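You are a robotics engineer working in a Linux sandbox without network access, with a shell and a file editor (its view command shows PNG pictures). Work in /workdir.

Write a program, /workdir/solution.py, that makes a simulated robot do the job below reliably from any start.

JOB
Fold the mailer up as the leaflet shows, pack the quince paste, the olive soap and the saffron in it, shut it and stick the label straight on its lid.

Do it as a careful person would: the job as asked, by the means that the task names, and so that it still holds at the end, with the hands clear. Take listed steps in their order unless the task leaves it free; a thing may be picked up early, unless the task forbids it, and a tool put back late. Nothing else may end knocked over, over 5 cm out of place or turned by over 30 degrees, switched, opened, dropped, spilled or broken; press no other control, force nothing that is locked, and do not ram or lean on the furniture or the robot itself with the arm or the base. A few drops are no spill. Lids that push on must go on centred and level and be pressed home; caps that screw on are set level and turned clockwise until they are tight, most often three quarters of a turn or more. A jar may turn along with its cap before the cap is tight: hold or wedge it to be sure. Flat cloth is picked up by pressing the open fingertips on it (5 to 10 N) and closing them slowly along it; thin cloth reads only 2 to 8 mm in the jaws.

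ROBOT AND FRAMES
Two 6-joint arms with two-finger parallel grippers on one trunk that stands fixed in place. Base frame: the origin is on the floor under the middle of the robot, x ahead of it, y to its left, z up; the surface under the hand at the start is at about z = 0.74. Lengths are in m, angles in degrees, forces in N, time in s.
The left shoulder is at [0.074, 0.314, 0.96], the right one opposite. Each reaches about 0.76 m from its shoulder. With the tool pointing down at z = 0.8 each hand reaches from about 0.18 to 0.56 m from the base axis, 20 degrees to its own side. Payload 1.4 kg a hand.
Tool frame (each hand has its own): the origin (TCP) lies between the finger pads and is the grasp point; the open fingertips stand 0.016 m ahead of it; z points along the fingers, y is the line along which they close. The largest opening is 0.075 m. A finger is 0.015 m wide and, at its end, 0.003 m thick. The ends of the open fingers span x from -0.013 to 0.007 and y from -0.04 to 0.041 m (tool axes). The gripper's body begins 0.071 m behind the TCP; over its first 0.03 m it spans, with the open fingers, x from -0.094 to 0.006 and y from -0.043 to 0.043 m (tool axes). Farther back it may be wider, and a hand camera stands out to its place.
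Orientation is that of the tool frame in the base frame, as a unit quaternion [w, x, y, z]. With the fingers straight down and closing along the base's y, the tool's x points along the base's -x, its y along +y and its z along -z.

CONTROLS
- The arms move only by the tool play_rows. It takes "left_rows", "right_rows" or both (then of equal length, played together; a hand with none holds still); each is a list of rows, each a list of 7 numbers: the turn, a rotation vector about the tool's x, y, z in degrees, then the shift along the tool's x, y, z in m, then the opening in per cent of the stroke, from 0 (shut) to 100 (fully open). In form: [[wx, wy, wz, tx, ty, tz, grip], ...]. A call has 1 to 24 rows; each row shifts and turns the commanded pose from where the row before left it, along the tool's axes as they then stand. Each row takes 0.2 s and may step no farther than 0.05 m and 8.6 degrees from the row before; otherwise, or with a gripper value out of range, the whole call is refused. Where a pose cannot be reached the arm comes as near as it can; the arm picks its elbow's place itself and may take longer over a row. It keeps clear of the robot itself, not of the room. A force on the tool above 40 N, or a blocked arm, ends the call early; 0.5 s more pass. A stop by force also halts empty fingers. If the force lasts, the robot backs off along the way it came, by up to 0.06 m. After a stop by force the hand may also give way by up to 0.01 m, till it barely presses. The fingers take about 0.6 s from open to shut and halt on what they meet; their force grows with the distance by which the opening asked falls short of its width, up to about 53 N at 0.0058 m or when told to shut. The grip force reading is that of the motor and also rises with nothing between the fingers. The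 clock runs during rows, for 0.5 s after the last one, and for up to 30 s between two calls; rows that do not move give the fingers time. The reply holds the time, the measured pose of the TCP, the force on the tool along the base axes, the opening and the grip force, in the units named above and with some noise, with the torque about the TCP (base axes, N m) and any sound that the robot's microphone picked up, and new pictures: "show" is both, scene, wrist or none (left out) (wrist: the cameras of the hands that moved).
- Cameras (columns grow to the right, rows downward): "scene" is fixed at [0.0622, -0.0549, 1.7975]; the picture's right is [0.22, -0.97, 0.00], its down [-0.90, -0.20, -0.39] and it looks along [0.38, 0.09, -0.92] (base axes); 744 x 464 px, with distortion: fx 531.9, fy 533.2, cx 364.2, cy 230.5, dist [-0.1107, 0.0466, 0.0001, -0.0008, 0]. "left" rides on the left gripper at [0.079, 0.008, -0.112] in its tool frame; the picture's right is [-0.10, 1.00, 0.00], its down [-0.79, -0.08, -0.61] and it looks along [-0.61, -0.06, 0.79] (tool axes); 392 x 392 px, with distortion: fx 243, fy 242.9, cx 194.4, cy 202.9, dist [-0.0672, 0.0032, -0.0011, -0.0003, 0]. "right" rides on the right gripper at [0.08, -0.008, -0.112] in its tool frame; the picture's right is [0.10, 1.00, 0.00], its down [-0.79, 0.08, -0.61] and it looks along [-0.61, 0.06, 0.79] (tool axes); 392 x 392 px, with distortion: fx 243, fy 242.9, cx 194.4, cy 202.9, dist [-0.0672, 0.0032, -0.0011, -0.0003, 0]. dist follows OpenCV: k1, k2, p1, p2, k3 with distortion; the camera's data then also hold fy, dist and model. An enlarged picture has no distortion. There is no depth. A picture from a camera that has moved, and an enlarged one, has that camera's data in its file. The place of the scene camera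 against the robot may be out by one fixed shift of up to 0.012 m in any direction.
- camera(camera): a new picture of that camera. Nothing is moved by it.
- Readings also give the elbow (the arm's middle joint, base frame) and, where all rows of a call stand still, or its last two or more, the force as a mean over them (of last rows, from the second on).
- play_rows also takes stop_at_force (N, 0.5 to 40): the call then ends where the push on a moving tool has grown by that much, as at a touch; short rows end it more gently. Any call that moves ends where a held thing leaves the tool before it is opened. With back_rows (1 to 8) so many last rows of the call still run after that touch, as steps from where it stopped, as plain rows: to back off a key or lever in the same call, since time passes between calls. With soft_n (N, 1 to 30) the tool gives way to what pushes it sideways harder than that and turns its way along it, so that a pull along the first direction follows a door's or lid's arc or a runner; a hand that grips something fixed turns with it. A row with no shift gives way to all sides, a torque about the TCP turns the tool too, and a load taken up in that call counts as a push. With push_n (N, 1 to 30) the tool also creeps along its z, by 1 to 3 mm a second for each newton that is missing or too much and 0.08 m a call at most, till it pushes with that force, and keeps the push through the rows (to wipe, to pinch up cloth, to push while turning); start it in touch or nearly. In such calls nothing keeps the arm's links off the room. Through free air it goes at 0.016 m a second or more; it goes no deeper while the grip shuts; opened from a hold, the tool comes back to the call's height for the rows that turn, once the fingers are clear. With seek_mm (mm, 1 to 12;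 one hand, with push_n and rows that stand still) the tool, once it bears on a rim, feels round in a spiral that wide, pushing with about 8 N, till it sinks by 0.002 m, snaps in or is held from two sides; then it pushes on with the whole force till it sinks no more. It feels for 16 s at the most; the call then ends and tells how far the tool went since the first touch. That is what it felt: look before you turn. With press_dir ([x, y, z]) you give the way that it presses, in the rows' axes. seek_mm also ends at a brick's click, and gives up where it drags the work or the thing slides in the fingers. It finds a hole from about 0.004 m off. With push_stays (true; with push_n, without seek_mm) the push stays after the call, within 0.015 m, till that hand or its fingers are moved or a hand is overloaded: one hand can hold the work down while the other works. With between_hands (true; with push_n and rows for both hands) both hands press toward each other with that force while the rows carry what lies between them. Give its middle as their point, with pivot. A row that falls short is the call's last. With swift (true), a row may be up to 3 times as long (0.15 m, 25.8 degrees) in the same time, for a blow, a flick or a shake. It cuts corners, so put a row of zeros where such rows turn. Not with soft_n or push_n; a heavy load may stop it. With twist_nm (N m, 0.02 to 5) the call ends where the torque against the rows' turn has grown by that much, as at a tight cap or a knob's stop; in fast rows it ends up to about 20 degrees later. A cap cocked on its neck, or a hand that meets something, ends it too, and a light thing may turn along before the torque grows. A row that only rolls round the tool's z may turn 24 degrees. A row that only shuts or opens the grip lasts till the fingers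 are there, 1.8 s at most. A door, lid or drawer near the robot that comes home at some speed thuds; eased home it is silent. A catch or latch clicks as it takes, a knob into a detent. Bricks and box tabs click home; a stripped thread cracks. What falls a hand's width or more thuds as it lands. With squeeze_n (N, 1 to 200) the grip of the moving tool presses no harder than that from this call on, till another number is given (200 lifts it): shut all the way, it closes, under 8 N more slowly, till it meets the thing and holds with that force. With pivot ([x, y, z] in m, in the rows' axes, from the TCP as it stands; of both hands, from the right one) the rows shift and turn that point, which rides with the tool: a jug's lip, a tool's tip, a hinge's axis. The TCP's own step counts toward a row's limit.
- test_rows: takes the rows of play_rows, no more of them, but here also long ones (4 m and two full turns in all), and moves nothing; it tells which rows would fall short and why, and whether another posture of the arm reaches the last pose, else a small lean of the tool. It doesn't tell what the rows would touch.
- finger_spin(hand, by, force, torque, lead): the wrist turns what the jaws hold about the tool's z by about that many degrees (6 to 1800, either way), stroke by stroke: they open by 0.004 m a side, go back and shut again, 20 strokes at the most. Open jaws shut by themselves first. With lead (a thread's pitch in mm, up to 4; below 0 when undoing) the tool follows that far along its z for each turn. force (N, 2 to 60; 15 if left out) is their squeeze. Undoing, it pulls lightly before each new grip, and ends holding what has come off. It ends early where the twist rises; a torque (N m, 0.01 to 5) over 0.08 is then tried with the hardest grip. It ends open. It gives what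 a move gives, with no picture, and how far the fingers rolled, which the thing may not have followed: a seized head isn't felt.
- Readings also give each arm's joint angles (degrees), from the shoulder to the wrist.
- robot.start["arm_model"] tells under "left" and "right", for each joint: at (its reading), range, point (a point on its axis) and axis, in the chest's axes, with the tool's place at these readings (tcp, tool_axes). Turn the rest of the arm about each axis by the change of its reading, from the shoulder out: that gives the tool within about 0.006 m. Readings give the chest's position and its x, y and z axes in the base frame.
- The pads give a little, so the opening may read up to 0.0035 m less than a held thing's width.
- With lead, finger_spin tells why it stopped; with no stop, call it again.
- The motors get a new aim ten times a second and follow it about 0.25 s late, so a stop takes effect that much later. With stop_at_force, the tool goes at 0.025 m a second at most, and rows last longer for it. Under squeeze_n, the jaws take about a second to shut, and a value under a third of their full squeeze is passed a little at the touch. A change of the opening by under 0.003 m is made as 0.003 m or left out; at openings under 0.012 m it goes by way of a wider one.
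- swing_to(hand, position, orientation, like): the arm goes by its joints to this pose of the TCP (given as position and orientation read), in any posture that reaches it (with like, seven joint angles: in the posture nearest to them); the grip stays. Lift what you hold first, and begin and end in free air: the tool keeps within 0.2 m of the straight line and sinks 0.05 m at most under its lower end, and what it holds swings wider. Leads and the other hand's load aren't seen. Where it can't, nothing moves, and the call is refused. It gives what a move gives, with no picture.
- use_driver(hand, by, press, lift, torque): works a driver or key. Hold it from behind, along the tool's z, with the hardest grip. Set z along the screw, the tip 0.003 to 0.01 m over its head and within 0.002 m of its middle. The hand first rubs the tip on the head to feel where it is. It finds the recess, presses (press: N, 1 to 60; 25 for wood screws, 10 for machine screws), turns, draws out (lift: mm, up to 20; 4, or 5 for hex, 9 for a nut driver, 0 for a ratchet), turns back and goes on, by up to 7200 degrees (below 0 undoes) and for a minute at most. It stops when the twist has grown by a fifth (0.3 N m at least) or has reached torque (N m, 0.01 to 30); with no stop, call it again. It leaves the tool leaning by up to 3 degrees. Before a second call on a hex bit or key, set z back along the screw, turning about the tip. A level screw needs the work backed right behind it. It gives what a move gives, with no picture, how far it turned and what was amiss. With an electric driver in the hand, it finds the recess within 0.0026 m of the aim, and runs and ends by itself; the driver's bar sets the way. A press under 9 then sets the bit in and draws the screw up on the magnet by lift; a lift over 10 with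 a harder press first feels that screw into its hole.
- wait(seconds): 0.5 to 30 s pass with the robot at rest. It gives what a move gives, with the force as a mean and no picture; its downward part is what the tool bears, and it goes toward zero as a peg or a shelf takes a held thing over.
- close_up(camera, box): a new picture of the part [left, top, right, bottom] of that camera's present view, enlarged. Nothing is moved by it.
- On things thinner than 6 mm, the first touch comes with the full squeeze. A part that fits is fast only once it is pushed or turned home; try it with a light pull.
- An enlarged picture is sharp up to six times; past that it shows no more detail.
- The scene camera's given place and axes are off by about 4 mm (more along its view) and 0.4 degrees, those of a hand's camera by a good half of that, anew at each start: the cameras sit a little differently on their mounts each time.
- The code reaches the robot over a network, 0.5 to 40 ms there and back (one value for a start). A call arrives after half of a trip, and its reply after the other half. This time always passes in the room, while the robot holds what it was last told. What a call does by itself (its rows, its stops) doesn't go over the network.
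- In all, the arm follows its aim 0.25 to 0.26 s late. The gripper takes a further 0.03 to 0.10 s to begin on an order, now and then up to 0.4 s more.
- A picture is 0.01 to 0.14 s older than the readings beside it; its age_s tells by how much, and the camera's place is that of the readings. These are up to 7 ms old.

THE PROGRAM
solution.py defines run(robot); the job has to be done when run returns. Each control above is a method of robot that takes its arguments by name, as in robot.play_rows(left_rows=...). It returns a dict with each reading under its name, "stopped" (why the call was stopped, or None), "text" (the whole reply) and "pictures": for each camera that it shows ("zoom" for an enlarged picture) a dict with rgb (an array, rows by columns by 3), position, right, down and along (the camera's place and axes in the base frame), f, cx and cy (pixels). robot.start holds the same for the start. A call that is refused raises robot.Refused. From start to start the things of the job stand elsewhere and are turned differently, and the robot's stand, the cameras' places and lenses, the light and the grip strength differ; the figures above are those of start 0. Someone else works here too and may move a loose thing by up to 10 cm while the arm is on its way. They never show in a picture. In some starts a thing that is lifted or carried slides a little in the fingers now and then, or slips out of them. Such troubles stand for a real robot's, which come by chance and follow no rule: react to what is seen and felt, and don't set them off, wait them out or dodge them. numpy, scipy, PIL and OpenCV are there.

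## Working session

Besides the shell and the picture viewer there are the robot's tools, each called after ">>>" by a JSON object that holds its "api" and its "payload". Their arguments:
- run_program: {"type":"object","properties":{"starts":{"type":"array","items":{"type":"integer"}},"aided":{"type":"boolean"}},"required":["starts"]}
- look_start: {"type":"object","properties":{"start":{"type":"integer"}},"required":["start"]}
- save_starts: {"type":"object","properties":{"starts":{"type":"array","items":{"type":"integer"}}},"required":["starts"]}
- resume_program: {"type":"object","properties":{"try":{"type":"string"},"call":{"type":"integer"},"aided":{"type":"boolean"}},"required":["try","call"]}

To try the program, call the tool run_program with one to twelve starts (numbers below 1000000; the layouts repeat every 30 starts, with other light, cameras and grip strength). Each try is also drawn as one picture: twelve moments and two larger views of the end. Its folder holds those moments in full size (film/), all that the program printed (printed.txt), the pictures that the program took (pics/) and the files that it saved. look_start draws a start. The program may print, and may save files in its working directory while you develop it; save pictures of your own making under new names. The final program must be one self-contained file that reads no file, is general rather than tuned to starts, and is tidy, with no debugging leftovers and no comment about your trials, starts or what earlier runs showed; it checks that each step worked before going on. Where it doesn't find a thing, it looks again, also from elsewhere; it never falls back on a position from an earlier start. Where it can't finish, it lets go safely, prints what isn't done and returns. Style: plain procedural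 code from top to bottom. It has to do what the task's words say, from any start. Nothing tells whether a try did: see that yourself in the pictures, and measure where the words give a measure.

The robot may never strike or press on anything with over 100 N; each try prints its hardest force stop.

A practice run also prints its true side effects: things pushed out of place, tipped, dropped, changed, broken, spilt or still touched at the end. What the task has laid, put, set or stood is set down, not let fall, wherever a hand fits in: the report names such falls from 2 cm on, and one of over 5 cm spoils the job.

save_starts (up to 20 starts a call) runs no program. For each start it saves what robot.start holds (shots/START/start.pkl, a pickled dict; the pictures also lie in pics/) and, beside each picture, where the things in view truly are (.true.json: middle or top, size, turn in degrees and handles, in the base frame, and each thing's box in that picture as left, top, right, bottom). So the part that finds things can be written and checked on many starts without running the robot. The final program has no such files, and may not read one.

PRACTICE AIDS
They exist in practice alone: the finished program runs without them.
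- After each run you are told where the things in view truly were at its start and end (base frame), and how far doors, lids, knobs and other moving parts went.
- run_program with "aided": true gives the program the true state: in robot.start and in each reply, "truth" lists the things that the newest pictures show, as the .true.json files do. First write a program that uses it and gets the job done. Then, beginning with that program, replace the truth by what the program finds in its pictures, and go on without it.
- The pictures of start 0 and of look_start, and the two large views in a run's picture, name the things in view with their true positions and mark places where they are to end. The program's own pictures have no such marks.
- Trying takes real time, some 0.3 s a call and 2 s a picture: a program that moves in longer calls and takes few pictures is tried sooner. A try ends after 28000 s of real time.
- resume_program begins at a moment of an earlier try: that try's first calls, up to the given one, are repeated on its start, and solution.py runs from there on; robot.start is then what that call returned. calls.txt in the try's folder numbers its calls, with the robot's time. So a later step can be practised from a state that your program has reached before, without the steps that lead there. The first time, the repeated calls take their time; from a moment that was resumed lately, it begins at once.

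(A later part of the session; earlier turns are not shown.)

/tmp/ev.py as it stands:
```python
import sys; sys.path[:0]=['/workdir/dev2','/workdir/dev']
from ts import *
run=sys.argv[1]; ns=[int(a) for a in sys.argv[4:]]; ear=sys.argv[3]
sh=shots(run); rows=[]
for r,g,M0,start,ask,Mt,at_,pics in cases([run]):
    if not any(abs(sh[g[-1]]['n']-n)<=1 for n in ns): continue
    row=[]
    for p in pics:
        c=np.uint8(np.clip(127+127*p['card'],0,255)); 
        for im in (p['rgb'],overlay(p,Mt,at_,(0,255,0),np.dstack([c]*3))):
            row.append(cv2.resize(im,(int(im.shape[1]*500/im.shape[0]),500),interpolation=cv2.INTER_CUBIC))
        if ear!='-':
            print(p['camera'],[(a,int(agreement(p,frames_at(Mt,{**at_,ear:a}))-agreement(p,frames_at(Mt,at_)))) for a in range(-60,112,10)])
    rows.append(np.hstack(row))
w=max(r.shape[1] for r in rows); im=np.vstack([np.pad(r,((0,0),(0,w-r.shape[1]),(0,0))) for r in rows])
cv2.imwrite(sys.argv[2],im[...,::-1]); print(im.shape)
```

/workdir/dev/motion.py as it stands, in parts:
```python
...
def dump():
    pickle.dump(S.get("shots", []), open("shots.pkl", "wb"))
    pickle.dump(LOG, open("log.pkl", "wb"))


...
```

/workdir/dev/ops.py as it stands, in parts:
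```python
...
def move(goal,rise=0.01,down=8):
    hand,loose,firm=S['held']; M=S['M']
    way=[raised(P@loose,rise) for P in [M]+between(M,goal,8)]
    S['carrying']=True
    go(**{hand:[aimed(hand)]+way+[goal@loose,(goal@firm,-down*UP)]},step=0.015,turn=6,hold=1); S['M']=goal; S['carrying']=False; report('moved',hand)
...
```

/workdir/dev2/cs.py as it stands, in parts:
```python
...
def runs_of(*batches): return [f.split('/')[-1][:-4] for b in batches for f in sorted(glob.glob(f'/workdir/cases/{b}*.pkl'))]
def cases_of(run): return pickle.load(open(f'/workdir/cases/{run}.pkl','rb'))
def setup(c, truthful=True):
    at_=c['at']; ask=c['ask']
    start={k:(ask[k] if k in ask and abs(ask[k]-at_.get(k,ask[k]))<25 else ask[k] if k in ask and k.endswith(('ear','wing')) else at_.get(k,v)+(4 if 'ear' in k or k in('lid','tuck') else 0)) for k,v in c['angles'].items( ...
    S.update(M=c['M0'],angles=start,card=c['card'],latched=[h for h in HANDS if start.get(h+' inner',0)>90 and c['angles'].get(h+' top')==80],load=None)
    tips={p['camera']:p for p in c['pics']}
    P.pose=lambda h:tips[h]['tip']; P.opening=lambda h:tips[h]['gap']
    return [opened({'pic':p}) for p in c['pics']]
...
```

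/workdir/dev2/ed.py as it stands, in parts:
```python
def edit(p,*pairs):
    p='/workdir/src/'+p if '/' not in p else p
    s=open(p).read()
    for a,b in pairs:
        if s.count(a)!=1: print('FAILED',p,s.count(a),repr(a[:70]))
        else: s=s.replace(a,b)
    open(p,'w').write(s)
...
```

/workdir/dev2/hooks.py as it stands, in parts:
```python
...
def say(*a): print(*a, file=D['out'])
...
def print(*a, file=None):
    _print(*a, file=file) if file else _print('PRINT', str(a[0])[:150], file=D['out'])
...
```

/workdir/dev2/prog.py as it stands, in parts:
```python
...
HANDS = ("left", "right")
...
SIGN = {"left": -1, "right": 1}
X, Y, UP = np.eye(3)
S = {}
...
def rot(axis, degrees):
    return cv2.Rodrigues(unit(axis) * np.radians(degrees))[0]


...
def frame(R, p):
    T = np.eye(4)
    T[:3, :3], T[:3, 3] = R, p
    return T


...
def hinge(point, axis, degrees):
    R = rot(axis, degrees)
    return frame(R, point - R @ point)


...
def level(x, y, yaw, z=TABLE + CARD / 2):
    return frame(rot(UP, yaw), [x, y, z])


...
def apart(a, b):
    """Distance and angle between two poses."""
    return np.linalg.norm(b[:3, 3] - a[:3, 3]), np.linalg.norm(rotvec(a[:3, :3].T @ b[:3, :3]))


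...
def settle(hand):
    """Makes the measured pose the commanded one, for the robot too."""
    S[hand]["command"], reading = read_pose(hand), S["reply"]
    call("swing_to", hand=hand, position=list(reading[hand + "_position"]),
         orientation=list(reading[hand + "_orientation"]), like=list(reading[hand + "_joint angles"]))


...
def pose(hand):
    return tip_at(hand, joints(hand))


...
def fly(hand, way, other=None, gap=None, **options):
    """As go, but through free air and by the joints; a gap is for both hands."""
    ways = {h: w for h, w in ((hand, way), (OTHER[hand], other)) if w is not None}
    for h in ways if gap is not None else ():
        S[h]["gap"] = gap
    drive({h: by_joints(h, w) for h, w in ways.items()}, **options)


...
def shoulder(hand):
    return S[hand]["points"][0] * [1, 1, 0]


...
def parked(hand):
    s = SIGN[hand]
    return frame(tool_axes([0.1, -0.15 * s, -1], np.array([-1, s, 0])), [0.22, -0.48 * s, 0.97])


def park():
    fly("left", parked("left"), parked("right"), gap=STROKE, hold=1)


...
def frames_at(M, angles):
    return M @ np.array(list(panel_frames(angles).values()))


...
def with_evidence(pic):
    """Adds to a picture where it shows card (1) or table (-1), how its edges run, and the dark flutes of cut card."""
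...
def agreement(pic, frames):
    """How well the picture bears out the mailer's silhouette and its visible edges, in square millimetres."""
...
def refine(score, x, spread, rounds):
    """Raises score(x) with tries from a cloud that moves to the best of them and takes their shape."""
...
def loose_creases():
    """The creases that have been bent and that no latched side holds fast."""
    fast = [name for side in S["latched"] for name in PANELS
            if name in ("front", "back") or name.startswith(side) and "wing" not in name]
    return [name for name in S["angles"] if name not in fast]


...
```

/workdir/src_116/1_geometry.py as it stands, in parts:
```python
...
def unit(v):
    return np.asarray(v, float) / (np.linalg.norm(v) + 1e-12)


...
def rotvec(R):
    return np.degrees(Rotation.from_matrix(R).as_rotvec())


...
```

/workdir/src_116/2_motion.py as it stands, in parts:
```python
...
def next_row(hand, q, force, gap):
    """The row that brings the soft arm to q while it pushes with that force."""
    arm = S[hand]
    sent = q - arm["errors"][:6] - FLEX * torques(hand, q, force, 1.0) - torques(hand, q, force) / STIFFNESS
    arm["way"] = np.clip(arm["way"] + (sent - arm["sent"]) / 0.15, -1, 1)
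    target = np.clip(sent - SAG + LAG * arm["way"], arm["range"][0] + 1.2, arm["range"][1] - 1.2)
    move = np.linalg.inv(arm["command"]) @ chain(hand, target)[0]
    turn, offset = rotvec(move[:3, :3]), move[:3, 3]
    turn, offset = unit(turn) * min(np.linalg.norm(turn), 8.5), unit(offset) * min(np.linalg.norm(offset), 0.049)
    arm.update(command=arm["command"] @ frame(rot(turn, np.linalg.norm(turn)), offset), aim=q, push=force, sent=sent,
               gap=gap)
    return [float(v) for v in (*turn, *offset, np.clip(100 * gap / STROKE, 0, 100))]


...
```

```bash
cd /workdir; cat dev2/build.py; sed -n 1,60p dev2/hooks.py; sed -n '/^def call/,/^def /p' src/2_motion.py; sed -n '/^def by_joints/,/^def /p' src/2_motion.py
```

```text
"""python3 dev2/build.py            -> the plain program in solution.py (and dev2/prog.py)
python3 dev2/build.py 'code' [RUN N] -> program + hooks; code runs in place of run()'s body (steps(a,b) runs steps)."""
import sys,glob,textwrap
src='\n\n'.join(open(f).read().strip('\n')+'\n' for f in sorted(glob.glob('/workdir/src/[0-9]*.py')))
open('/workdir/dev2/prog.py','w').write(src)
if len(sys.argv)>1:
    if sys.argv[1]=='-': sys.exit()
    src+='\n\n'+open('/workdir/dev2/hooks.py').read()+f'\nRESUME={tuple(sys.argv[2:])!r}\n\ndef experiment():\n'+textwrap.indent(sys.argv[1],'    ')+'\n'
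open('/workdir/solution.py','w').write(src)
# ================= development hooks
import re as _re, sys as _sys, pickle as _pk, traceback as _tb, time as _time, functools as _ft
D = dict(mis=-1, n=0, truth={}, gauge=np.eye(4), log=[], shots=[], cheat=False, depth=0, fresh=[])
_NAMES = {"front wall": "front", "back wall": "back", "lid": "lid", "tuck flap": "tuck"}
for _s in HANDS:
    for _a, _b in (("front ear", "front ear"), ("back ear", "back ear"), ("lid wing", "wing"), ("outer wall", "outer"), ("wall top", "top"), ("inner wall", "inner")):
        _NAMES[f"{_s} {_a}"] = f"{_s} {_b}"
def _short(k): return ''.join(w[0] for w in k.split()).upper() if ' ' in k else k[:2]
def say(*a): print(*a, file=D['out'])
def true_angles(): return {_NAMES[k[7:]]: t["now"] for k, t in D["truth"].items() if "now" in t and k[7:] in _NAMES}
def true_pose(name="mailer"):
    t = D["truth"].get(name)
    if t is None: return None
    z = TABLE + CARD / 2 if name == "mailer" else t["centre"][2] - t["size"][2] / 2
    return D["gauge"] @ level(*t["centre"][:2], t["yaw"], z)
def fmt(T): return 'None' if T is None else f"({T[0,3]*1000:.0f},{T[1,3]*1000:.0f},{yaw_of(T):.1f})"
def off(A, B):
    if A is None or B is None: return '-'
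    E = np.linalg.inv(B) @ A
    return f"[{E[0,3]*1000:.1f},{E[1,3]*1000:.1f},{yaw_of(E):.1f}]"
def state():
    M = true_pose()
    return f"M{fmt(M)} t{D['truth'].get('mailer',{}).get('tilt')} mine{off(S['M'], M)} " + ' '.join(f"{_short(k)}{v:.0f}" for k, v in sorted(true_angles().items()) if abs(v) > 1.5)
_call = call
def call(name, **kw):
    r = _call(name, **kw)
    D["n"] += 1
    if name == "test_rows":
        if "fall short" in r["text"]: say(f"  ?? {D['n']} {[f.name + ':' + str(f.lineno) for f in _tb.extract_stack()[-5:-2]]} " + _re.sub(r"(, \d+)+ ", "..", r["text"])[:200])
        return r
    if "truth" in r:
        D["truth"].update({t["name"]: t for t in r["truth"]}); D["fresh"] = [t["name"] for t in r["truth"]]
    stack = [f.name for f in _tb.extract_stack() if f.filename == say.__code__.co_filename and f.name not in ('call', 'drive', 'go', 'fly', 'wrapper', 'run', 'experiment', 'steps', '<lambda>', 'traced', 'attempt')]
    line = next((f.lineno for f in _tb.extract_stack()[::-1] if f.name == stack[-1]), 0) if stack else 0
    if "left_position" in r:
        Mi = np.linalg.inv(S["M"]); s = f"{D['n']} {r.get('time_s', 0):.0f}s {stack[-1] if stack else ''}:{line}"
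        for h in HANDS:
            if h + "_rows" in kw:
                T, A = pose(h), aimed(h)
                s += f" |{h[0]} p{np.round(apply(Mi, T[:3, 3]) * 1000).astype(int).tolist()} e{np.round(Mi[:3, :3] @ (T[:3, 3] - A[:3, 3]) * 1000).astype(int).tolist()} F{np.round(Mi[:3, :3] @ r[h + '_ft_force']).astype(int).tolist()} g{r[h + '_opening'] * 1000:.0f}" + (f"/{r[h + '_grasp_force']:.0f}" if r[h + '_grasp_force'] > 2 else '')
        s = s.replace(', ', ',')
        if "truth" in r: s += ' |' + state()
        heard = [l for l in r["text"].splitlines() if "heard" in l.lower()]
        if r.get("stopped") or "out of reach" in r["text"] or heard:
            note = f"  !! {D['n']} {stack[-1] if stack else ''}:{line} {r.get('stopped') or ''} {' '.join(heard)} " + ' '.join(l for l in r['text'].splitlines() if 'out of reach' in l)[:200]
            s += '\n' + note
            if "held thing" not in note: say(note[:260])
        print(s, file=D['calls'])
        D["log"].append(dict(n=D["n"], fn=stack, line=line, q={h: joints(h) for h in HANDS}, aim={h: S[h]["aim"] for h in HANDS}, gap={h: r[h + "_opening"] for h in HANDS},
                             F={h: r[h + "_ft_force"] for h in HANDS}, errors={h: S[h]["errors"] for h in HANDS}, M=S["M"], true=true_pose(), angles=true_angles(), mine=dict(S["angles"])))
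    return r
_snapshot = snapshot
def snapshot(camera, box=None):
    pic = _snapshot(camera, box)
    stack = [f.name for f in _tb.extract_stack() if f.filename == say.__code__.co_filename and f.name not in ('wrapper', 'run', 'experiment', 'steps', '<lambda>', 'snapshot')]
    D["shots"].append(dict(n=D["n"], fn=stack, pic={k: (cv2.imencode('.png', v)[1] if k == 'rgb' else v) for k, v in pic.items() if k != 'log'}, truth=dict(D["truth"]), fresh=D["fresh"], gauge=D["gauge"],
                           M=S["M"], angles=dict(S["angles"]), q={h: joints(h) for h in HANDS}, tip={h: pose(h) for h in HANDS}, gap={h: opening(h) for h in HANDS}, held=S["held"], ask=D.get("ask"),
                           things=dict(S["things"])))
    return pic
def checkpoint():
def call(name, **arguments):
    try:
        reply = getattr(S["robot"], name)(**arguments)
    except S["robot"].Refused as refusal:
        raise Trouble(f"{name} was refused: {refusal}")
    if "left_position" in reply:
        S["reply"] = reply
        S["clicks"] += any("heard" in line and "click" in line for line in reply["text"].splitlines())
    return reply


def chain(hand, q):
def by_joints(hand, way):
    """Rows of (joints, force, gap) that turn all joints evenly from pose to pose."""
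    start, rows = S[hand]["aim"], []
    for T in way if isinstance(way, list) else [way]:
        goal, miss = best_joints(hand, T)
        require(miss < 1, f"the {hand} hand can't reach")
        poses = [tip_at(hand, q) for q in np.linspace(start, goal, 9)]
        n = 8 * np.max([np.divide(apart(a, b), (0.04, 7.5)) for a, b in zip(poses, poses[1:])])
        n = int(max(n, np.abs(goal - start).max() / 8)) + 1
        rows += [(q, NO_FORCE, S[hand]["gap"]) for q in np.linspace(start, goal, n + 1)[1:]]
        start = goal
    return rows


def next_row(hand, q, force, gap):
```

```bash
cd /workdir; cat > /tmp/x.py <<'EOF'
global next_row
plain = next_row
def rounding(turn_digits, shift_digits):
    def f(hand, q, force, gap):
        before = S[hand]["command"]; row = plain(hand, q, force, gap)
        turn, offset = np.round(row[:3], turn_digits), np.round(row[3:6], shift_digits)
        S[hand]["command"] = before @ frame(rot(turn, np.linalg.norm(turn)), offset)
        return [float(v) for v in (*turn, *offset, row[6])]
    return f
def trip(a):
    fly("left", *(hinge(shoulder(h), UP, -a * SIGN[h]) @ parked(h) for h in HANDS), hold=1)
    fly("left", *(parked(h) for h in HANDS), hold=1)
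park()
for tag, f in (("plain", plain), ("r1/4", rounding(1, 4)), ("r2/5", rounding(2, 5))):
    next_row = f
    for a in (75, 62):
        for h in HANDS: settle(h)
        trip(a); p0 = {h: pose(h) for h in HANDS}
        for i in range(8): trip(a)
        say(tag, a, *(f"{h} {np.round((pose(h) - p0[h])[:3, 3] * 1000, 1)} {apart(pose(h), p0[h])[1]:.2f}" for h in HANDS))
say(S["reply"]["text"])
EOF
python3 dev2/build.py "$(cat /tmp/x.py)"; sed -n '/^def run(/,$p' dev2/hooks.py
```

```text
def run(robot):
    D.update(out=open("log.txt", "w", buffering=1), calls=open("calls_log.txt", "w", buffering=1), t0=_time.time(), n=0, log=[], shots=[], truth={}, gauge=np.eye(4), gauged=False)
    np.set_printoptions(precision=1, suppress=True)
    if not RESUME: begin(robot)
    else:
        S["robot"] = robot
        cands = [_pk.load(open(f"/workdir/runs/{a}/S{b}.pkl", "rb")) for a, b in zip(RESUME[::2], RESUME[1::2])]
        s, arms, d = min(cands, key=lambda c: np.abs(np.array(c[0]["reply"]["chest position"]) - robot.start.get("chest position", 0)).sum() * 1000 + sum(np.abs(np.array(c[0]["reply"][h + "_joint angles"]) - robot.start.get(h + "_joint angles", 0)).sum() for h in HANDS) + abs(c[0]["reply"]["time_s"] - robot.start.get("time_s", 0)))
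        S.update({'clicks': 0, 'latched': [], **s}); S.update(arms); D.update(d, gauged=True)
    try:
        experiment()
    except Trouble as e:
        say("TROUBLE", e, [f"{f.name}:{f.lineno}" for f in _tb.extract_tb(e.__traceback__) if f.name not in ('wrapper', 'run', 'experiment', 'steps', 'require')])
        try:
            scene_of(apply(S["M"], corners([0.4, 0.4, 0.2])), 0); [snapshot(h) for h in HANDS]
        except Exception: pass
    except Exception:
        say(_tb.format_exc()[-900:])
    finally:
        checkpoint(); say(f"== end @{D['n']} {S['reply'].get('time_s', 0):.0f}s real {_time.time() - D['t0']:.0f}s cpu {_time.process_time():.0f}s", state())
        _pk.dump(D["log"], open("log.pkl", "wb")); _pk.dump(D["shots"], open("shots.pkl", "wb"))
_drive = drive
def drive(paths, hold=0, **options):
    n = D.get("fine")
    if not n: return _drive(paths, hold, **options)
    total = max(map(len, paths.values()))
    for k in range(0, total, n):
        _drive({h: p[min(k, len(p) - 1):k + n] for h, p in paths.items()}, hold if k + n >= total else 0, **options)
_print = print
def print(*a, file=None):
    _print(*a, file=file) if file else _print('PRINT', str(a[0])[:150], file=D['out'])
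def probe_limits(hand):
    q0 = np.array([-20.0 * SIGN[hand], 20, 90, 40, 80, 0]); out = []
    def ok(q):
        qs = [*np.linspace(read_joints(hand), q0, 8)[1:], *np.linspace(q0, q, 17)[1:]]
        poses = [S[hand]["command"], *(chain(hand, q)[0] for q in qs)]
        moves = [np.linalg.inv(a) @ b for a, b in zip(poses, poses[1:])]
        t = call("test_rows", **{hand + "_rows": [[float(v) for v in (*rotvec(m[:3, :3]), *m[:3, 3], 100)] for m in moves]})["text"]
        return "fall short" not in t
    o = D['out']; D['out'] = open('/dev/null', 'w')
    for j, lim in ((3, 88), (5, 118), (5, -118), (4, 2), (2, 2)):
        a, b = q0[j], lim + 8 * np.sign(lim - q0[j])
        for _ in range(7):
            q = q0.copy(); q[j] = (a + b) / 2
            a, b = (q[j], b) if ok(q) else (a, q[j])
        out.append((j, round(a, 1)))
    D['out'] = o; say('limits', hand, out, S[hand]["errors"][:6])
```

>>> {"api": "run_program", "payload": {"starts": [234], "aided": true}}

```text
start 234: the program ran to its end; ended at 309 s after 230 calls; force stops 0; side effects: none; picture: runs/117_start234/film.png
truly, at the start (base frame, m): mailer middle [0.418, 0.113, 0.741], turned -126.0 degrees; quince paste middle [0.33, 0.292, 0.749], turned -84.0 degrees; mailer inside top [0.421, 0.111, 0.743], turned -126.0 degrees; olive soap middle [0.476, 0.401, 0.749], turned 9.0 degrees; saffron middle [0.333, -0.279, 0.748], turned 58.0 degrees; label middle [0.508, -0.248, 0.815], turned -110.0 degrees; mailer right inner wall middle [0.303, -0.047, 0.741], turned to 0.0 degrees (shut 90.0, open 0.0); mailer front wall middle [0.348, 0.164, 0.741], turned to 0.0 degrees (shut 90.0, open 0.0); mailer right wall top middle [0.324, -0.018, 0.741], turned to 0.0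 degrees (shut 90.0, open 0.0); mailer left front ear middle [0.415, 0.256, 0.741], turned to -0.0 degrees (shut 90.0, open 0.0); mailer right outer wall middle [0.345, 0.011, 0.741], turned to -0.0 degrees (shut 90.0, open 0.0); mailer right front ear middle [0.283, 0.071, 0.741], turned to -0.0 degrees (shut 90.0, open 0.0); mailer left outer wall middle [0.492, 0.216, 0.741], turned to -0.0 degrees (shut 90.0, open 0.0); mailer left wall top middle [0.512, 0.245, 0.741], turned to 0.0 degrees (shut 90.0, open 0.0); mailer right back ear middle [0.421, -0.029, 0.741], turned to 0.0 degrees (shut 90.0, open 0.0); mailer left inner wall middle [0.533, 0.274, 0.741], turned to 0.0 degrees (shut 90.0, open 0.0)
truly, at the end (base frame, m): mailer middle [0.418, 0.113, 0.741], turned -126.0 degrees; quince paste middle [0.33, 0.292, 0.749], turned -84.0 degrees; mailer inside top [0.421, 0.111, 0.743], turned -126.0 degrees; olive soap middle [0.476, 0.401, 0.749], turned 9.0 degrees; saffron middle [0.333, -0.279, 0.748], turned 58.0 degrees; label middle [0.508, -0.248, 0.815], turned -110.0 degrees; mailer left front ear middle [0.415, 0.256, 0.741], turned to -0.0 degrees (shut 90.0, open 0.0); mailer front wall middle [0.348, 0.164, 0.741], turned to 0.0 degrees (shut 90.0, open 0.0); mailer left wall top middle [0.512, 0.245, 0.741], turned to 0.0 degrees (shut 90.0, open 0.0); mailer left inner wall middle [0.533, 0.274, 0.741], turned to 0.0 degrees (shut 90.0, open 0.0); mailer left outer wall middle [0.492, 0.216, 0.741], turned to -0.0 degrees (shut 90.0, open 0.0); label feeder middle [0.547, -0.262, 0.777], turned -110.0 degrees
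truly, parts that move: mailer right inner wall turns from 90 (shut) to 0 (open) degrees: 0 at the start, 0 to 0 on the way, 0 at the end; mailer front wall turns from 90 (shut) to 0 (open) degrees: 0 at the start, 0 to 0 on the way, 0 at the end; mailer right wall top turns from 90 (shut) to 0 (open) degrees: 0 at the start, 0 to 0 on the way, 0 at the end; mailer left front ear turns from 90 (shut) to 0 (open) degrees: -0 at the start, -0 to -0 on the way, -0 at the end; mailer right outer wall turns from 90 (shut) to 0 (open) degrees: -0 at the start, -0 to -0 on the way, -0 at the end; mailer right front ear turns from 90 (shut) to 0 (open) degrees: -0 at the start, -0 to -0 on the way, -0 at the end; mailer left outer wall turns from 90 (shut) to 0 (open) degrees: -0 at the start, -0 to -0 on the way, -0 at the end; mailer left wall top turns from 90 (shut) to 0 (open) degrees: 0 at the start, 0 to 0 on the way, 0 at the end
```

```bash
cd /workdir; cut -c1-250 runs/117_start234/log.txt
```

```text
plain 75 left [-6.4  1.  -7.3] 0.54 right [-1.3  7.  -0.3] 0.46
plain 62 left [ 0.6 -6.1  1.6] 0.78 right [2.2 2.9 4.3] 0.14
r1/4 75 left [-1.3 -1.4  1.4] 0.10 right [ 0.3 -1.5  0.9] 0.36
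r1/4 62 left [-1.4  1.3 -0.7] 0.38 right [1.2 0.  1.6] 0.51
r2/5 75 left [-5.3  2.3 -3. ] 0.36 right [ 0.3  2.  -1.8] 0.21
r2/5 62 left [1.8 1.6 6. ] 0.39 right [-2.2  1.8  1.6] 0.42
time_s: 308.7
left_position: [0.2188, 0.4771, 0.9957]
left_orientation: [0.087, -0.376, 0.921, 0.058]
left_ft_force: [-1.3, -1.3, -1.3]
left_ft_torque: [0.0, -0.08, 0.03]
left_opening: 0.0749
left_grasp_force: 0.0
left_joint angles: [-46.4, -8.8, 0.0, 108.2, 68.6, 92.0, -2.1]
left_elbow: [0.0462, 0.285, 1.221]
right_position: [0.218, -0.4782, 0.9919]
right_orientation: [0.082, 0.375, 0.922, -0.059]
right_ft_force: [0.5, 0.3, -0.5]
right_ft_torque: [0.01, -0.02, 0.03]
right_opening: 0.0749
right_grasp_force: 0.0
right_joint angles: [-46.5, -8.3, 0.0, 108.7, 68.2, 92.2, -2.4]
right_elbow: [0.0478, -0.2872, 1.2209]
left joints allow a turn about the tool's z of: [120.0, -130.0]
right joints allow a turn about the tool's z of: [130.0, -120.0]
chest position: [-0.0, 0.0, 0.9599]
chest axes: [[1.0, 0.0, 0.0], [0.0, 1.0, 0.0], [0.0, 0.0, 1.0]]
== end @230 309s real 204s cpu 3s M(418,113,-126.0) t0 mine[337.1,-271.7,126.0] 
```

```bash
cd /workdir; python3 - <<'EOF'
s=open('/tmp/x.py').read()
i=s.index('for tag, f in')
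s=s[:i]+'''for tag, f in (("r1/4", rounding(1, 4)), ("r1/9", rounding(1, 9)), ("r9/4", rounding(9, 4)), ("r0/3", rounding(0, 3))):
    next_row = f
    for h in HANDS: settle(h)
    trip(75); p0 = {h: pose(h) for h in HANDS}
    for k in range(4):
        for i in range(6): trip(75)
        say(tag, k, *(f"{h} {np.round((pose(h) - p0[h])[:3, 3] * 1000, 1)} {apart(pose(h), p0[h])[1]:.2f}" for h in HANDS))
'''
s=s.replace("turn, offset = np.round(row[:3], turn_digits), np.round(row[3:6], shift_digits)","turn, offset = np.round(np.multiply(row[:3], 0.9 if turn_digits == 0 and np.linalg.norm(row[:3]) > 7.6 else 1), turn_digits), np.round(row[3:6], shift_digits)")
open('/tmp/x.py','w').write(s)
EOF
python3 dev2/build.py "$(cat /tmp/x.py)"
```

```text
(no output)
```

>>> {"api": "run_program", "payload": {"starts": [234], "aided": true}}

```text
start 234: the program ran to its end; ended at 599 s after 410 calls; force stops 0; side effects: none; picture: runs/118_start234/film.png
truly, at the start (base frame, m): mailer middle [0.418, 0.113, 0.741], turned -126.0 degrees; quince paste middle [0.33, 0.292, 0.749], turned -84.0 degrees; mailer inside top [0.421, 0.111, 0.743], turned -126.0 degrees; olive soap middle [0.476, 0.401, 0.749], turned 9.0 degrees; saffron middle [0.333, -0.279, 0.748], turned 58.0 degrees; label middle [0.508, -0.248, 0.815], turned -110.0 degrees; mailer right inner wall middle [0.303, -0.047, 0.741], turned to 0.0 degrees (shut 90.0, open 0.0); mailer front wall middle [0.348, 0.164, 0.741], turned to 0.0 degrees (shut 90.0, open 0.0); mailer right wall top middle [0.324, -0.018, 0.741], turned to 0.0 degrees (shut 90.0, open 0.0); mailer left front ear middle [0.415, 0.256, 0.741], turned to -0.0 degrees (shut 90.0, open 0.0); mailer right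 outer wall middle [0.345, 0.011, 0.741], turned to -0.0 degrees (shut 90.0, open 0.0); mailer right front ear middle [0.283, 0.071, 0.741], turned to -0.0 degrees (shut 90.0, open 0.0); mailer left outer wall middle [0.492, 0.216, 0.741], turned to -0.0 degrees (shut 90.0, open 0.0); mailer left wall top middle [0.512, 0.245, 0.741], turned to 0.0 degrees (shut 90.0, open 0.0); mailer right back ear middle [0.421, -0.029, 0.741], turned to 0.0 degrees (shut 90.0, open 0.0); mailer left inner wall middle [0.533, 0.274, 0.741], turned to 0.0 degrees (shut 90.0, open 0.0)
truly, at the end (base frame, m): mailer middle [0.418, 0.113, 0.741], turned -126.0 degrees; quince paste middle [0.33, 0.292, 0.749], turned -84.0 degrees; mailer inside top [0.421, 0.111, 0.743], turned -126.0 degrees; olive soap middle [0.476, 0.401, 0.749], turned 9.0 degrees; saffron middle [0.333, -0.279, 0.748], turned 58.0 degrees; label middle [0.508, -0.248, 0.815], turned -110.0 degrees; mailer left front ear middle [0.415, 0.256, 0.741], turned to -0.0 degrees (shut 90.0, open 0.0); mailer front wall middle [0.348, 0.164, 0.741], turned to 0.0 degrees (shut 90.0, open 0.0); mailer left wall top middle [0.512, 0.245, 0.741], turned to 0.0 degrees (shut 90.0, open 0.0); mailer left inner wall middle [0.533, 0.274, 0.741], turned to 0.0 degrees (shut 90.0, open 0.0); mailer left outer wall middle [0.492, 0.216, 0.741], turned to -0.0 degrees (shut 90.0, open 0.0); label feeder middle [0.547, -0.262, 0.777], turned -110.0 degrees
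truly, parts that move: mailer right inner wall turns from 90 (shut) to 0 (open) degrees: 0 at the start, 0 to 0 on the way, 0 at the end; mailer front wall turns from 90 (shut) to 0 (open) degrees: 0 at the start, 0 to 0 on the way, 0 at the end; mailer right wall top turns from 90 (shut) to 0 (open) degrees: 0 at the start, 0 to 0 on the way, 0 at the end; mailer left front ear turns from 90 (shut) to 0 (open) degrees: -0 at the start, -0 to -0 on the way, -0 at the end; mailer right outer wall turns from 90 (shut) to 0 (open) degrees: -0 at the start, -0 to -0 on the way, -0 at the end; mailer right front ear turns from 90 (shut) to 0 (open) degrees: -0 at the start, -0 to -0 on the way, -0 at the end; mailer left outer wall turns from 90 (shut) to 0 (open) degrees: -0 at the start, -0 to -0 on the way, -0 at the end; mailer left wall top turns from 90 (shut) to 0 (open) degrees: 0 at the start, 0 to 0 on the way, 0 at the end
```

```bash
cd /workdir; cut -c1-250 runs/118_start234/log.txt
```

```text
r1/4 0 left [ 0.6 -1.9  1.1] 0.36 right [ 0.2 -1.   0.8] 0.29
r1/4 1 left [-0.5 -1.3 -0.9] 0.44 right [2.  1.9 0.7] 0.44
r1/4 2 left [ 1.1 -0.3 -0.3] 0.41 right [-0.1 -1.3  0.1] 0.10
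r1/4 3 left [1.5 0.4 0.6] 0.16 right [ 0.  -0.  -0.8] 0.10
r1/9 0 left [-4.1 -2.8 -3.8] 0.84 right [-2.4 -1.4  0.6] 0.43
r1/9 1 left [-7.6 -1.  -3.7] 0.63 right [-2.9 -0.6  2. ] 0.80
r1/9 2 left [-10.9   0.7  -4.3] 0.63 right [-4.4 -1.2  1.8] 0.97
r1/9 3 left [-14.7   4.2  -3.1] 0.23 right [-6.5 -4.2  3.1] 0.59
r9/4 0 left [-1.2  1.   1.6] 0.45 right [-1.  -0.2  0.6] 0.41
r9/4 1 left [-1.2  1.6  1.3] 0.53 right [-0.1 -0.1  0. ] 0.10
r9/4 2 left [-2.7  2.4  0.5] 0.60 right [-0.8  0.7  1.4] 0.41
r9/4 3 left [-2.8  0.1 -0.6] 0.51 right [0.1 1.  3. ] 0.94
r0/3 0 left [ 2.5 -0.3 -1. ] 0.42 right [ 0.2 -1.  -0. ] 0.37
r0/3 1 left [ 1.9 -1.  -0.8] 0.33 right [-0.   1.2 -0.5] 0.19
r0/3 2 left [ 1.3  0.6 -0.3] 0.32 right [-2.2 -1.4 -0.7] 0.69
r0/3 3 left [ 2.2  0.5 -0.6] 0.53 right [-1.2 -0.7 -1.9] 0.68
== end @410 599s real 412s cpu 6s M(418,113,-126.0) t0 mine[337.1,-271.7,126.0] 
```

```bash
cd /workdir; cat > /tmp/e.py <<'EOF'
import sys; sys.path.insert(0,'/workdir/dev2')
from ed import edit
edit('2_motion.py',
('''def next_row(hand, q, force, gap):''','''def row_step(vector, most, digits):
    """As much of a turn or shift as one row takes, rounded as the robot rounds it, so that the rows add up truly."""
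    size = np.linalg.norm(vector)
    return np.round(unit(vector) * min(size, most), digits) * (size > 0.1 ** digits)


def next_row(hand, q, force, gap):'''),
('''    turn, offset = rotvec(move[:3, :3]), move[:3, 3]
    turn, offset = unit(turn) * min(np.linalg.norm(turn), 8.5), unit(offset) * min(np.linalg.norm(offset), 0.049)
''','''    turn, offset = row_step(rotvec(move[:3, :3]), 8.5, 1), row_step(move[:3, 3], 0.049, 4)
'''))
EOF
python3 /tmp/e.py; python3 dev2/build.py -; grep -n "^def unit" -A3 src/1_geometry.py; python3 /tmp/ev.py 116_start234 /tmp/x.png - 1240 545
```

```text
39:def unit(v):
40-    return np.asarray(v, float) / (np.linalg.norm(v) + 1e-12)
41-
42-
(1000, 2610, 3)
```

View /tmp/x.png

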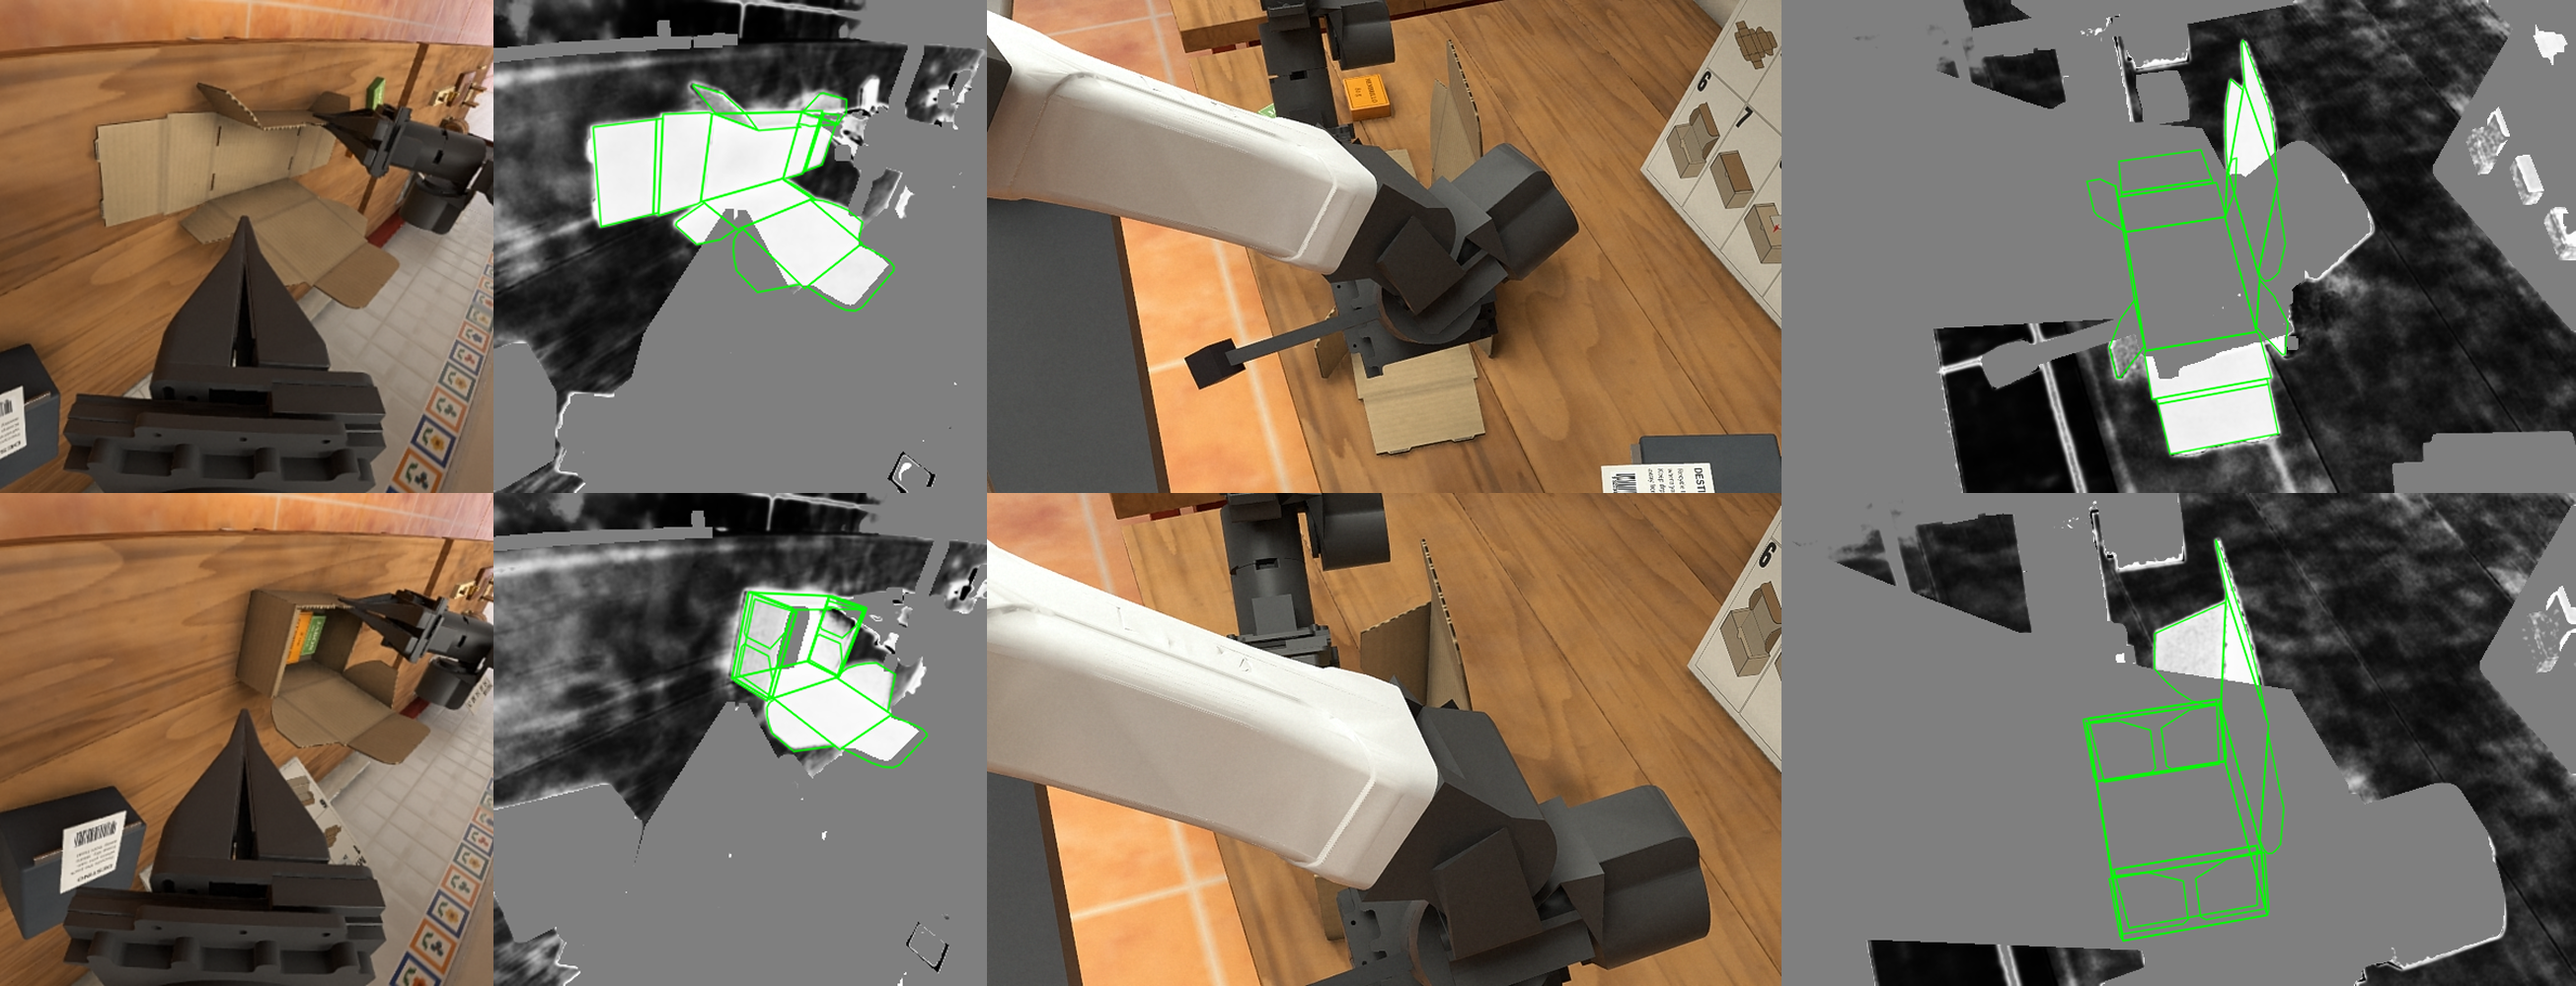

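```bash
cd /workdir; cat > /tmp/st.py <<'EOF'
"""stage experiments: python3 /tmp/st.py out.pkl 'variants' batches"""
import sys; sys.path[:0]=['/workdir/dev2']
from cs import *
VAR=eval(sys.argv[2])
def work(run):
    out=[]
    for i,c in enumerate(cases_of(run)):
        cams=''.join(p['camera'][0] for p in c['pics'])
        if i%(int(os.environ.get('EVERY',2))*(2 if cams=='lrs' else 1)): continue
        pics=[with_evidence(p) for p in setup(c)]; ask=c['ask']; at_=c['at']
        names=list(dict.fromkeys([*ask,*loose_creases()])); usual=np.array([S['angles'][n] for n in names],float); sure=np.arange(len(names))>=len(ask)
        E0=np.linalg.inv(c['Mt'])@c['M0']; M=c['Mt']
        x0=np.r_[np.clip(E0[:2,3]*1e3,-4,4)/2,0,[at_.get(n,u) if not s else u for n,u,s in zip(names,usual,sure)]]
        res={}
        for w,thr,dz in VAR:
            ps=[{**p,'card':np.float32(w*(p['card']-thr*np.abs(p['card'])))} for p in pics]
            def score(x):
                F=frames_at(M@level(*x[:2]/1000,x[2],dz/1000),{**S['angles'],**dict(zip(names,x[3:]))})
                return sum(agreement(p,F) for p in ps)-np.where(sure,8,2)@np.abs(x[3:]-usual)
            x=refine(score,x0,np.r_[2,2,0.7,np.where(sure,2,4)],20)
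            res[w,thr,dz]=(x[:3],{n:v-at_[n] for n,v in zip(names,x[3:]) if n in ask and n in at_})
        out.append(dict(run=run,n=c['n'],cams=cams,res=res,held=c['held']))
    return out
if __name__=='__main__':
    d=sum(multiprocessing.Pool(2).map(work,runs_of(*sys.argv[3:]),1),[]); pickle.dump(d,open(sys.argv[1],'wb'))
    np.set_printoptions(precision=2,suppress=True,linewidth=200)
    for v in VAR:
        s=str(v).ljust(16)
        for cams in ('lrs','ls','rs'):
            a=np.array([e['res'][v][0] for e in d if e['cams']==cams]); s+=f" {cams}{len(a)} m{a.mean(0)[:2]} sd{a.std(0)} mx{np.abs(a[:,:2]).max():.1f}"
        ang=np.abs([x for e in d for x in e['res'][v][1].values()]); print(s,'ang',np.percentile(ang,[50,90,100]).round(1))
EOF
time EVERY=3 python3 /tmp/st.py /tmp/s1.pkl "[(1,0,0),(0.5,0,0),(0.2,0,0),(1,0.4,0),(0.5,0.4,0),(1,0,-1)]" 116
```

```text
(1, 0, 0)        lrs24 m[-0.96 -0.82] sd[1.3  1.62 0.46] mx4.3 ls24 m[-1.54 -2.19] sd[1.54 1.29 0.56] mx6.0 rs39 m[ 1.21 -1.58] sd[1.64 1.08 0.42] mx6.3 ang [2.4 5.7 9.8]
(0.5, 0, 0)      lrs24 m[-0.82 -0.84] sd[1.36 1.52 0.48] mx4.3 ls24 m[-1.03 -1.93] sd[1.31 1.28 0.6 ] mx5.9 rs39 m[ 1.05 -1.37] sd[1.65 1.08 0.39] mx6.4 ang [ 2.5  7.1 10.5]
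(0.2, 0, 0)      lrs24 m[-0.58 -0.92] sd[1.43 1.56 0.45] mx4.6 ls24 m[-0.83 -1.66] sd[1.37 1.26 0.6 ] mx5.5 rs39 m[ 1.04 -1.21] sd[1.72 1.01 0.42] mx6.3 ang [2.2 7.2 9.9]
(1, 0.4, 0)      lrs24 m[-0.79 -0.78] sd[1.2  1.49 0.45] mx4.1 ls24 m[-1.14 -1.88] sd[1.35 1.07 0.54] mx5.3 rs39 m[ 1.11 -1.4 ] sd[1.67 1.06 0.38] mx6.5 ang [ 2.2  6.4 10.5]
(0.5, 0.4, 0)    lrs24 m[-0.73 -0.84] sd[1.38 1.44 0.46] mx4.3 ls24 m[-1.01 -1.7 ] sd[1.33 1.18 0.6 ] mx5.3 rs39 m[ 0.97 -1.28] sd[1.67 1.03 0.4 ] mx6.3 ang [2. 6. 8.]
(1, 0, -1)       lrs24 m[-0.8  -0.81] sd[1.13 1.39 0.45] mx4.1 ls24 m[-1.18 -1.75] sd[1.42 1.01 0.53] mx4.6 rs39 m[ 1.04 -1.27] sd[1.23 1.09 0.41] mx5.0 ang [1.9 4.7 8.5]
real	9m0.523s
user	16m43.064s
sys	0m0.571s
```

```bash
cd /workdir; time EVERY=3 python3 /tmp/st.py /tmp/s2.pkl "[(1,0,-2),(1,0,-3),(1,0.3,-2),(0.6,0.2,-2),(1,0.3,-1.3)]" 116
```

```text
(1, 0, -2)       lrs24 m[-0.66 -0.79] sd[1.02 1.2  0.46] mx3.7 ls24 m[-0.82 -1.33] sd[1.42 0.9  0.53] mx3.9 rs39 m[ 0.9  -0.97] sd[1.02 1.02 0.36] mx3.6 ang [2.2 4.7 9.4]
(1, 0, -3)       lrs24 m[-0.67 -0.63] sd[1.11 1.09 0.44] mx3.1 ls24 m[-0.49 -0.83] sd[1.45 0.73 0.53] mx3.3 rs39 m[ 0.63 -0.66] sd[0.91 1.07 0.36] mx3.3 ang [1.5 4.  7. ]
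(1, 0.3, -2)     lrs24 m[-0.6  -0.73] sd[0.98 1.17 0.47] mx3.6 ls24 m[-0.56 -1.03] sd[1.22 0.74 0.54] mx3.3 rs39 m[ 0.79 -0.86] sd[0.96 1.05 0.35] mx3.6 ang [1.7 4.3 8. ]
(0.6, 0.2, -2)   lrs24 m[-0.51 -0.7 ] sd[1.03 1.14 0.48] mx3.7 ls24 m[-0.44 -0.96] sd[1.25 0.77 0.55] mx3.2 rs39 m[ 0.81 -0.76] sd[0.99 1.02 0.35] mx3.6 ang [1.6 4.4 8.8]
(1, 0.3, -1.3)   lrs24 m[-0.66 -0.75] sd[1.01 1.23 0.46] mx3.8 ls24 m[-0.86 -1.38] sd[1.25 0.82 0.54] mx3.9 rs39 m[ 0.96 -1.05] sd[1.17 1.08 0.39] mx4.7 ang [1.5 5.9 8.9]
real	9m11.013s
user	16m47.387s
sys	0m0.534s
```

```bash
cd /workdir; time EVERY=3 python3 /tmp/st.py /tmp/s3.pkl "[(1,0,0),(1,0,-3),(1,0.25,-3),(1,0,-4.5),(1,0.25,-4)]" 115
```

```text
(1, 0, 0)        lrs30 m[-0.48 -1.3 ] sd[1.55 1.63 0.34] mx4.3 ls27 m[-1.19 -1.79] sd[1.81 0.95 0.38] mx6.1 rs32 m[ 1.36 -1.43] sd[1.42 1.32 0.42] mx6.2 ang [ 2.4  6.1 11.2]
(1, 0, -3)       lrs30 m[-0.03 -0.86] sd[1.34 1.33 0.32] mx4.8 ls27 m[-0.25 -0.6 ] sd[1.91 1.01 0.37] mx4.4 rs32 m[ 0.7  -0.41] sd[0.96 1.36 0.4 ] mx4.8 ang [ 1.5  4.7 10.6]
(1, 0.25, -3)    lrs30 m[-0.03 -0.81] sd[1.38 1.28 0.34] mx4.2 ls27 m[-0.1  -0.45] sd[1.93 1.06 0.39] mx4.8 rs32 m[ 0.58 -0.34] sd[0.96 1.25 0.42] mx4.5 ang [ 1.6  4.4 11.5]
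(1, 0, -4.5)     lrs30 m[ 0.   -0.66] sd[1.24 1.36 0.35] mx4.3 ls27 m[ 0.26 -0.  ] sd[2.13 1.03 0.39] mx6.3 rs32 m[0.31 0.05] sd[1.19 1.36 0.42] mx3.9 ang [ 1.8  6.  12.6]
(1, 0.25, -4)    lrs30 m[-0.01 -0.69] sd[1.25 1.33 0.34] mx4.1 ls27 m[ 0.18 -0.11] sd[2.05 1.07 0.39] mx5.7 rs32 m[ 0.34 -0.  ] sd[1.15 1.33 0.43] mx4.5 ang [1.4 4.3 7.3]
real	8m25.775s
user	15m35.270s
sys	0m0.619s
```

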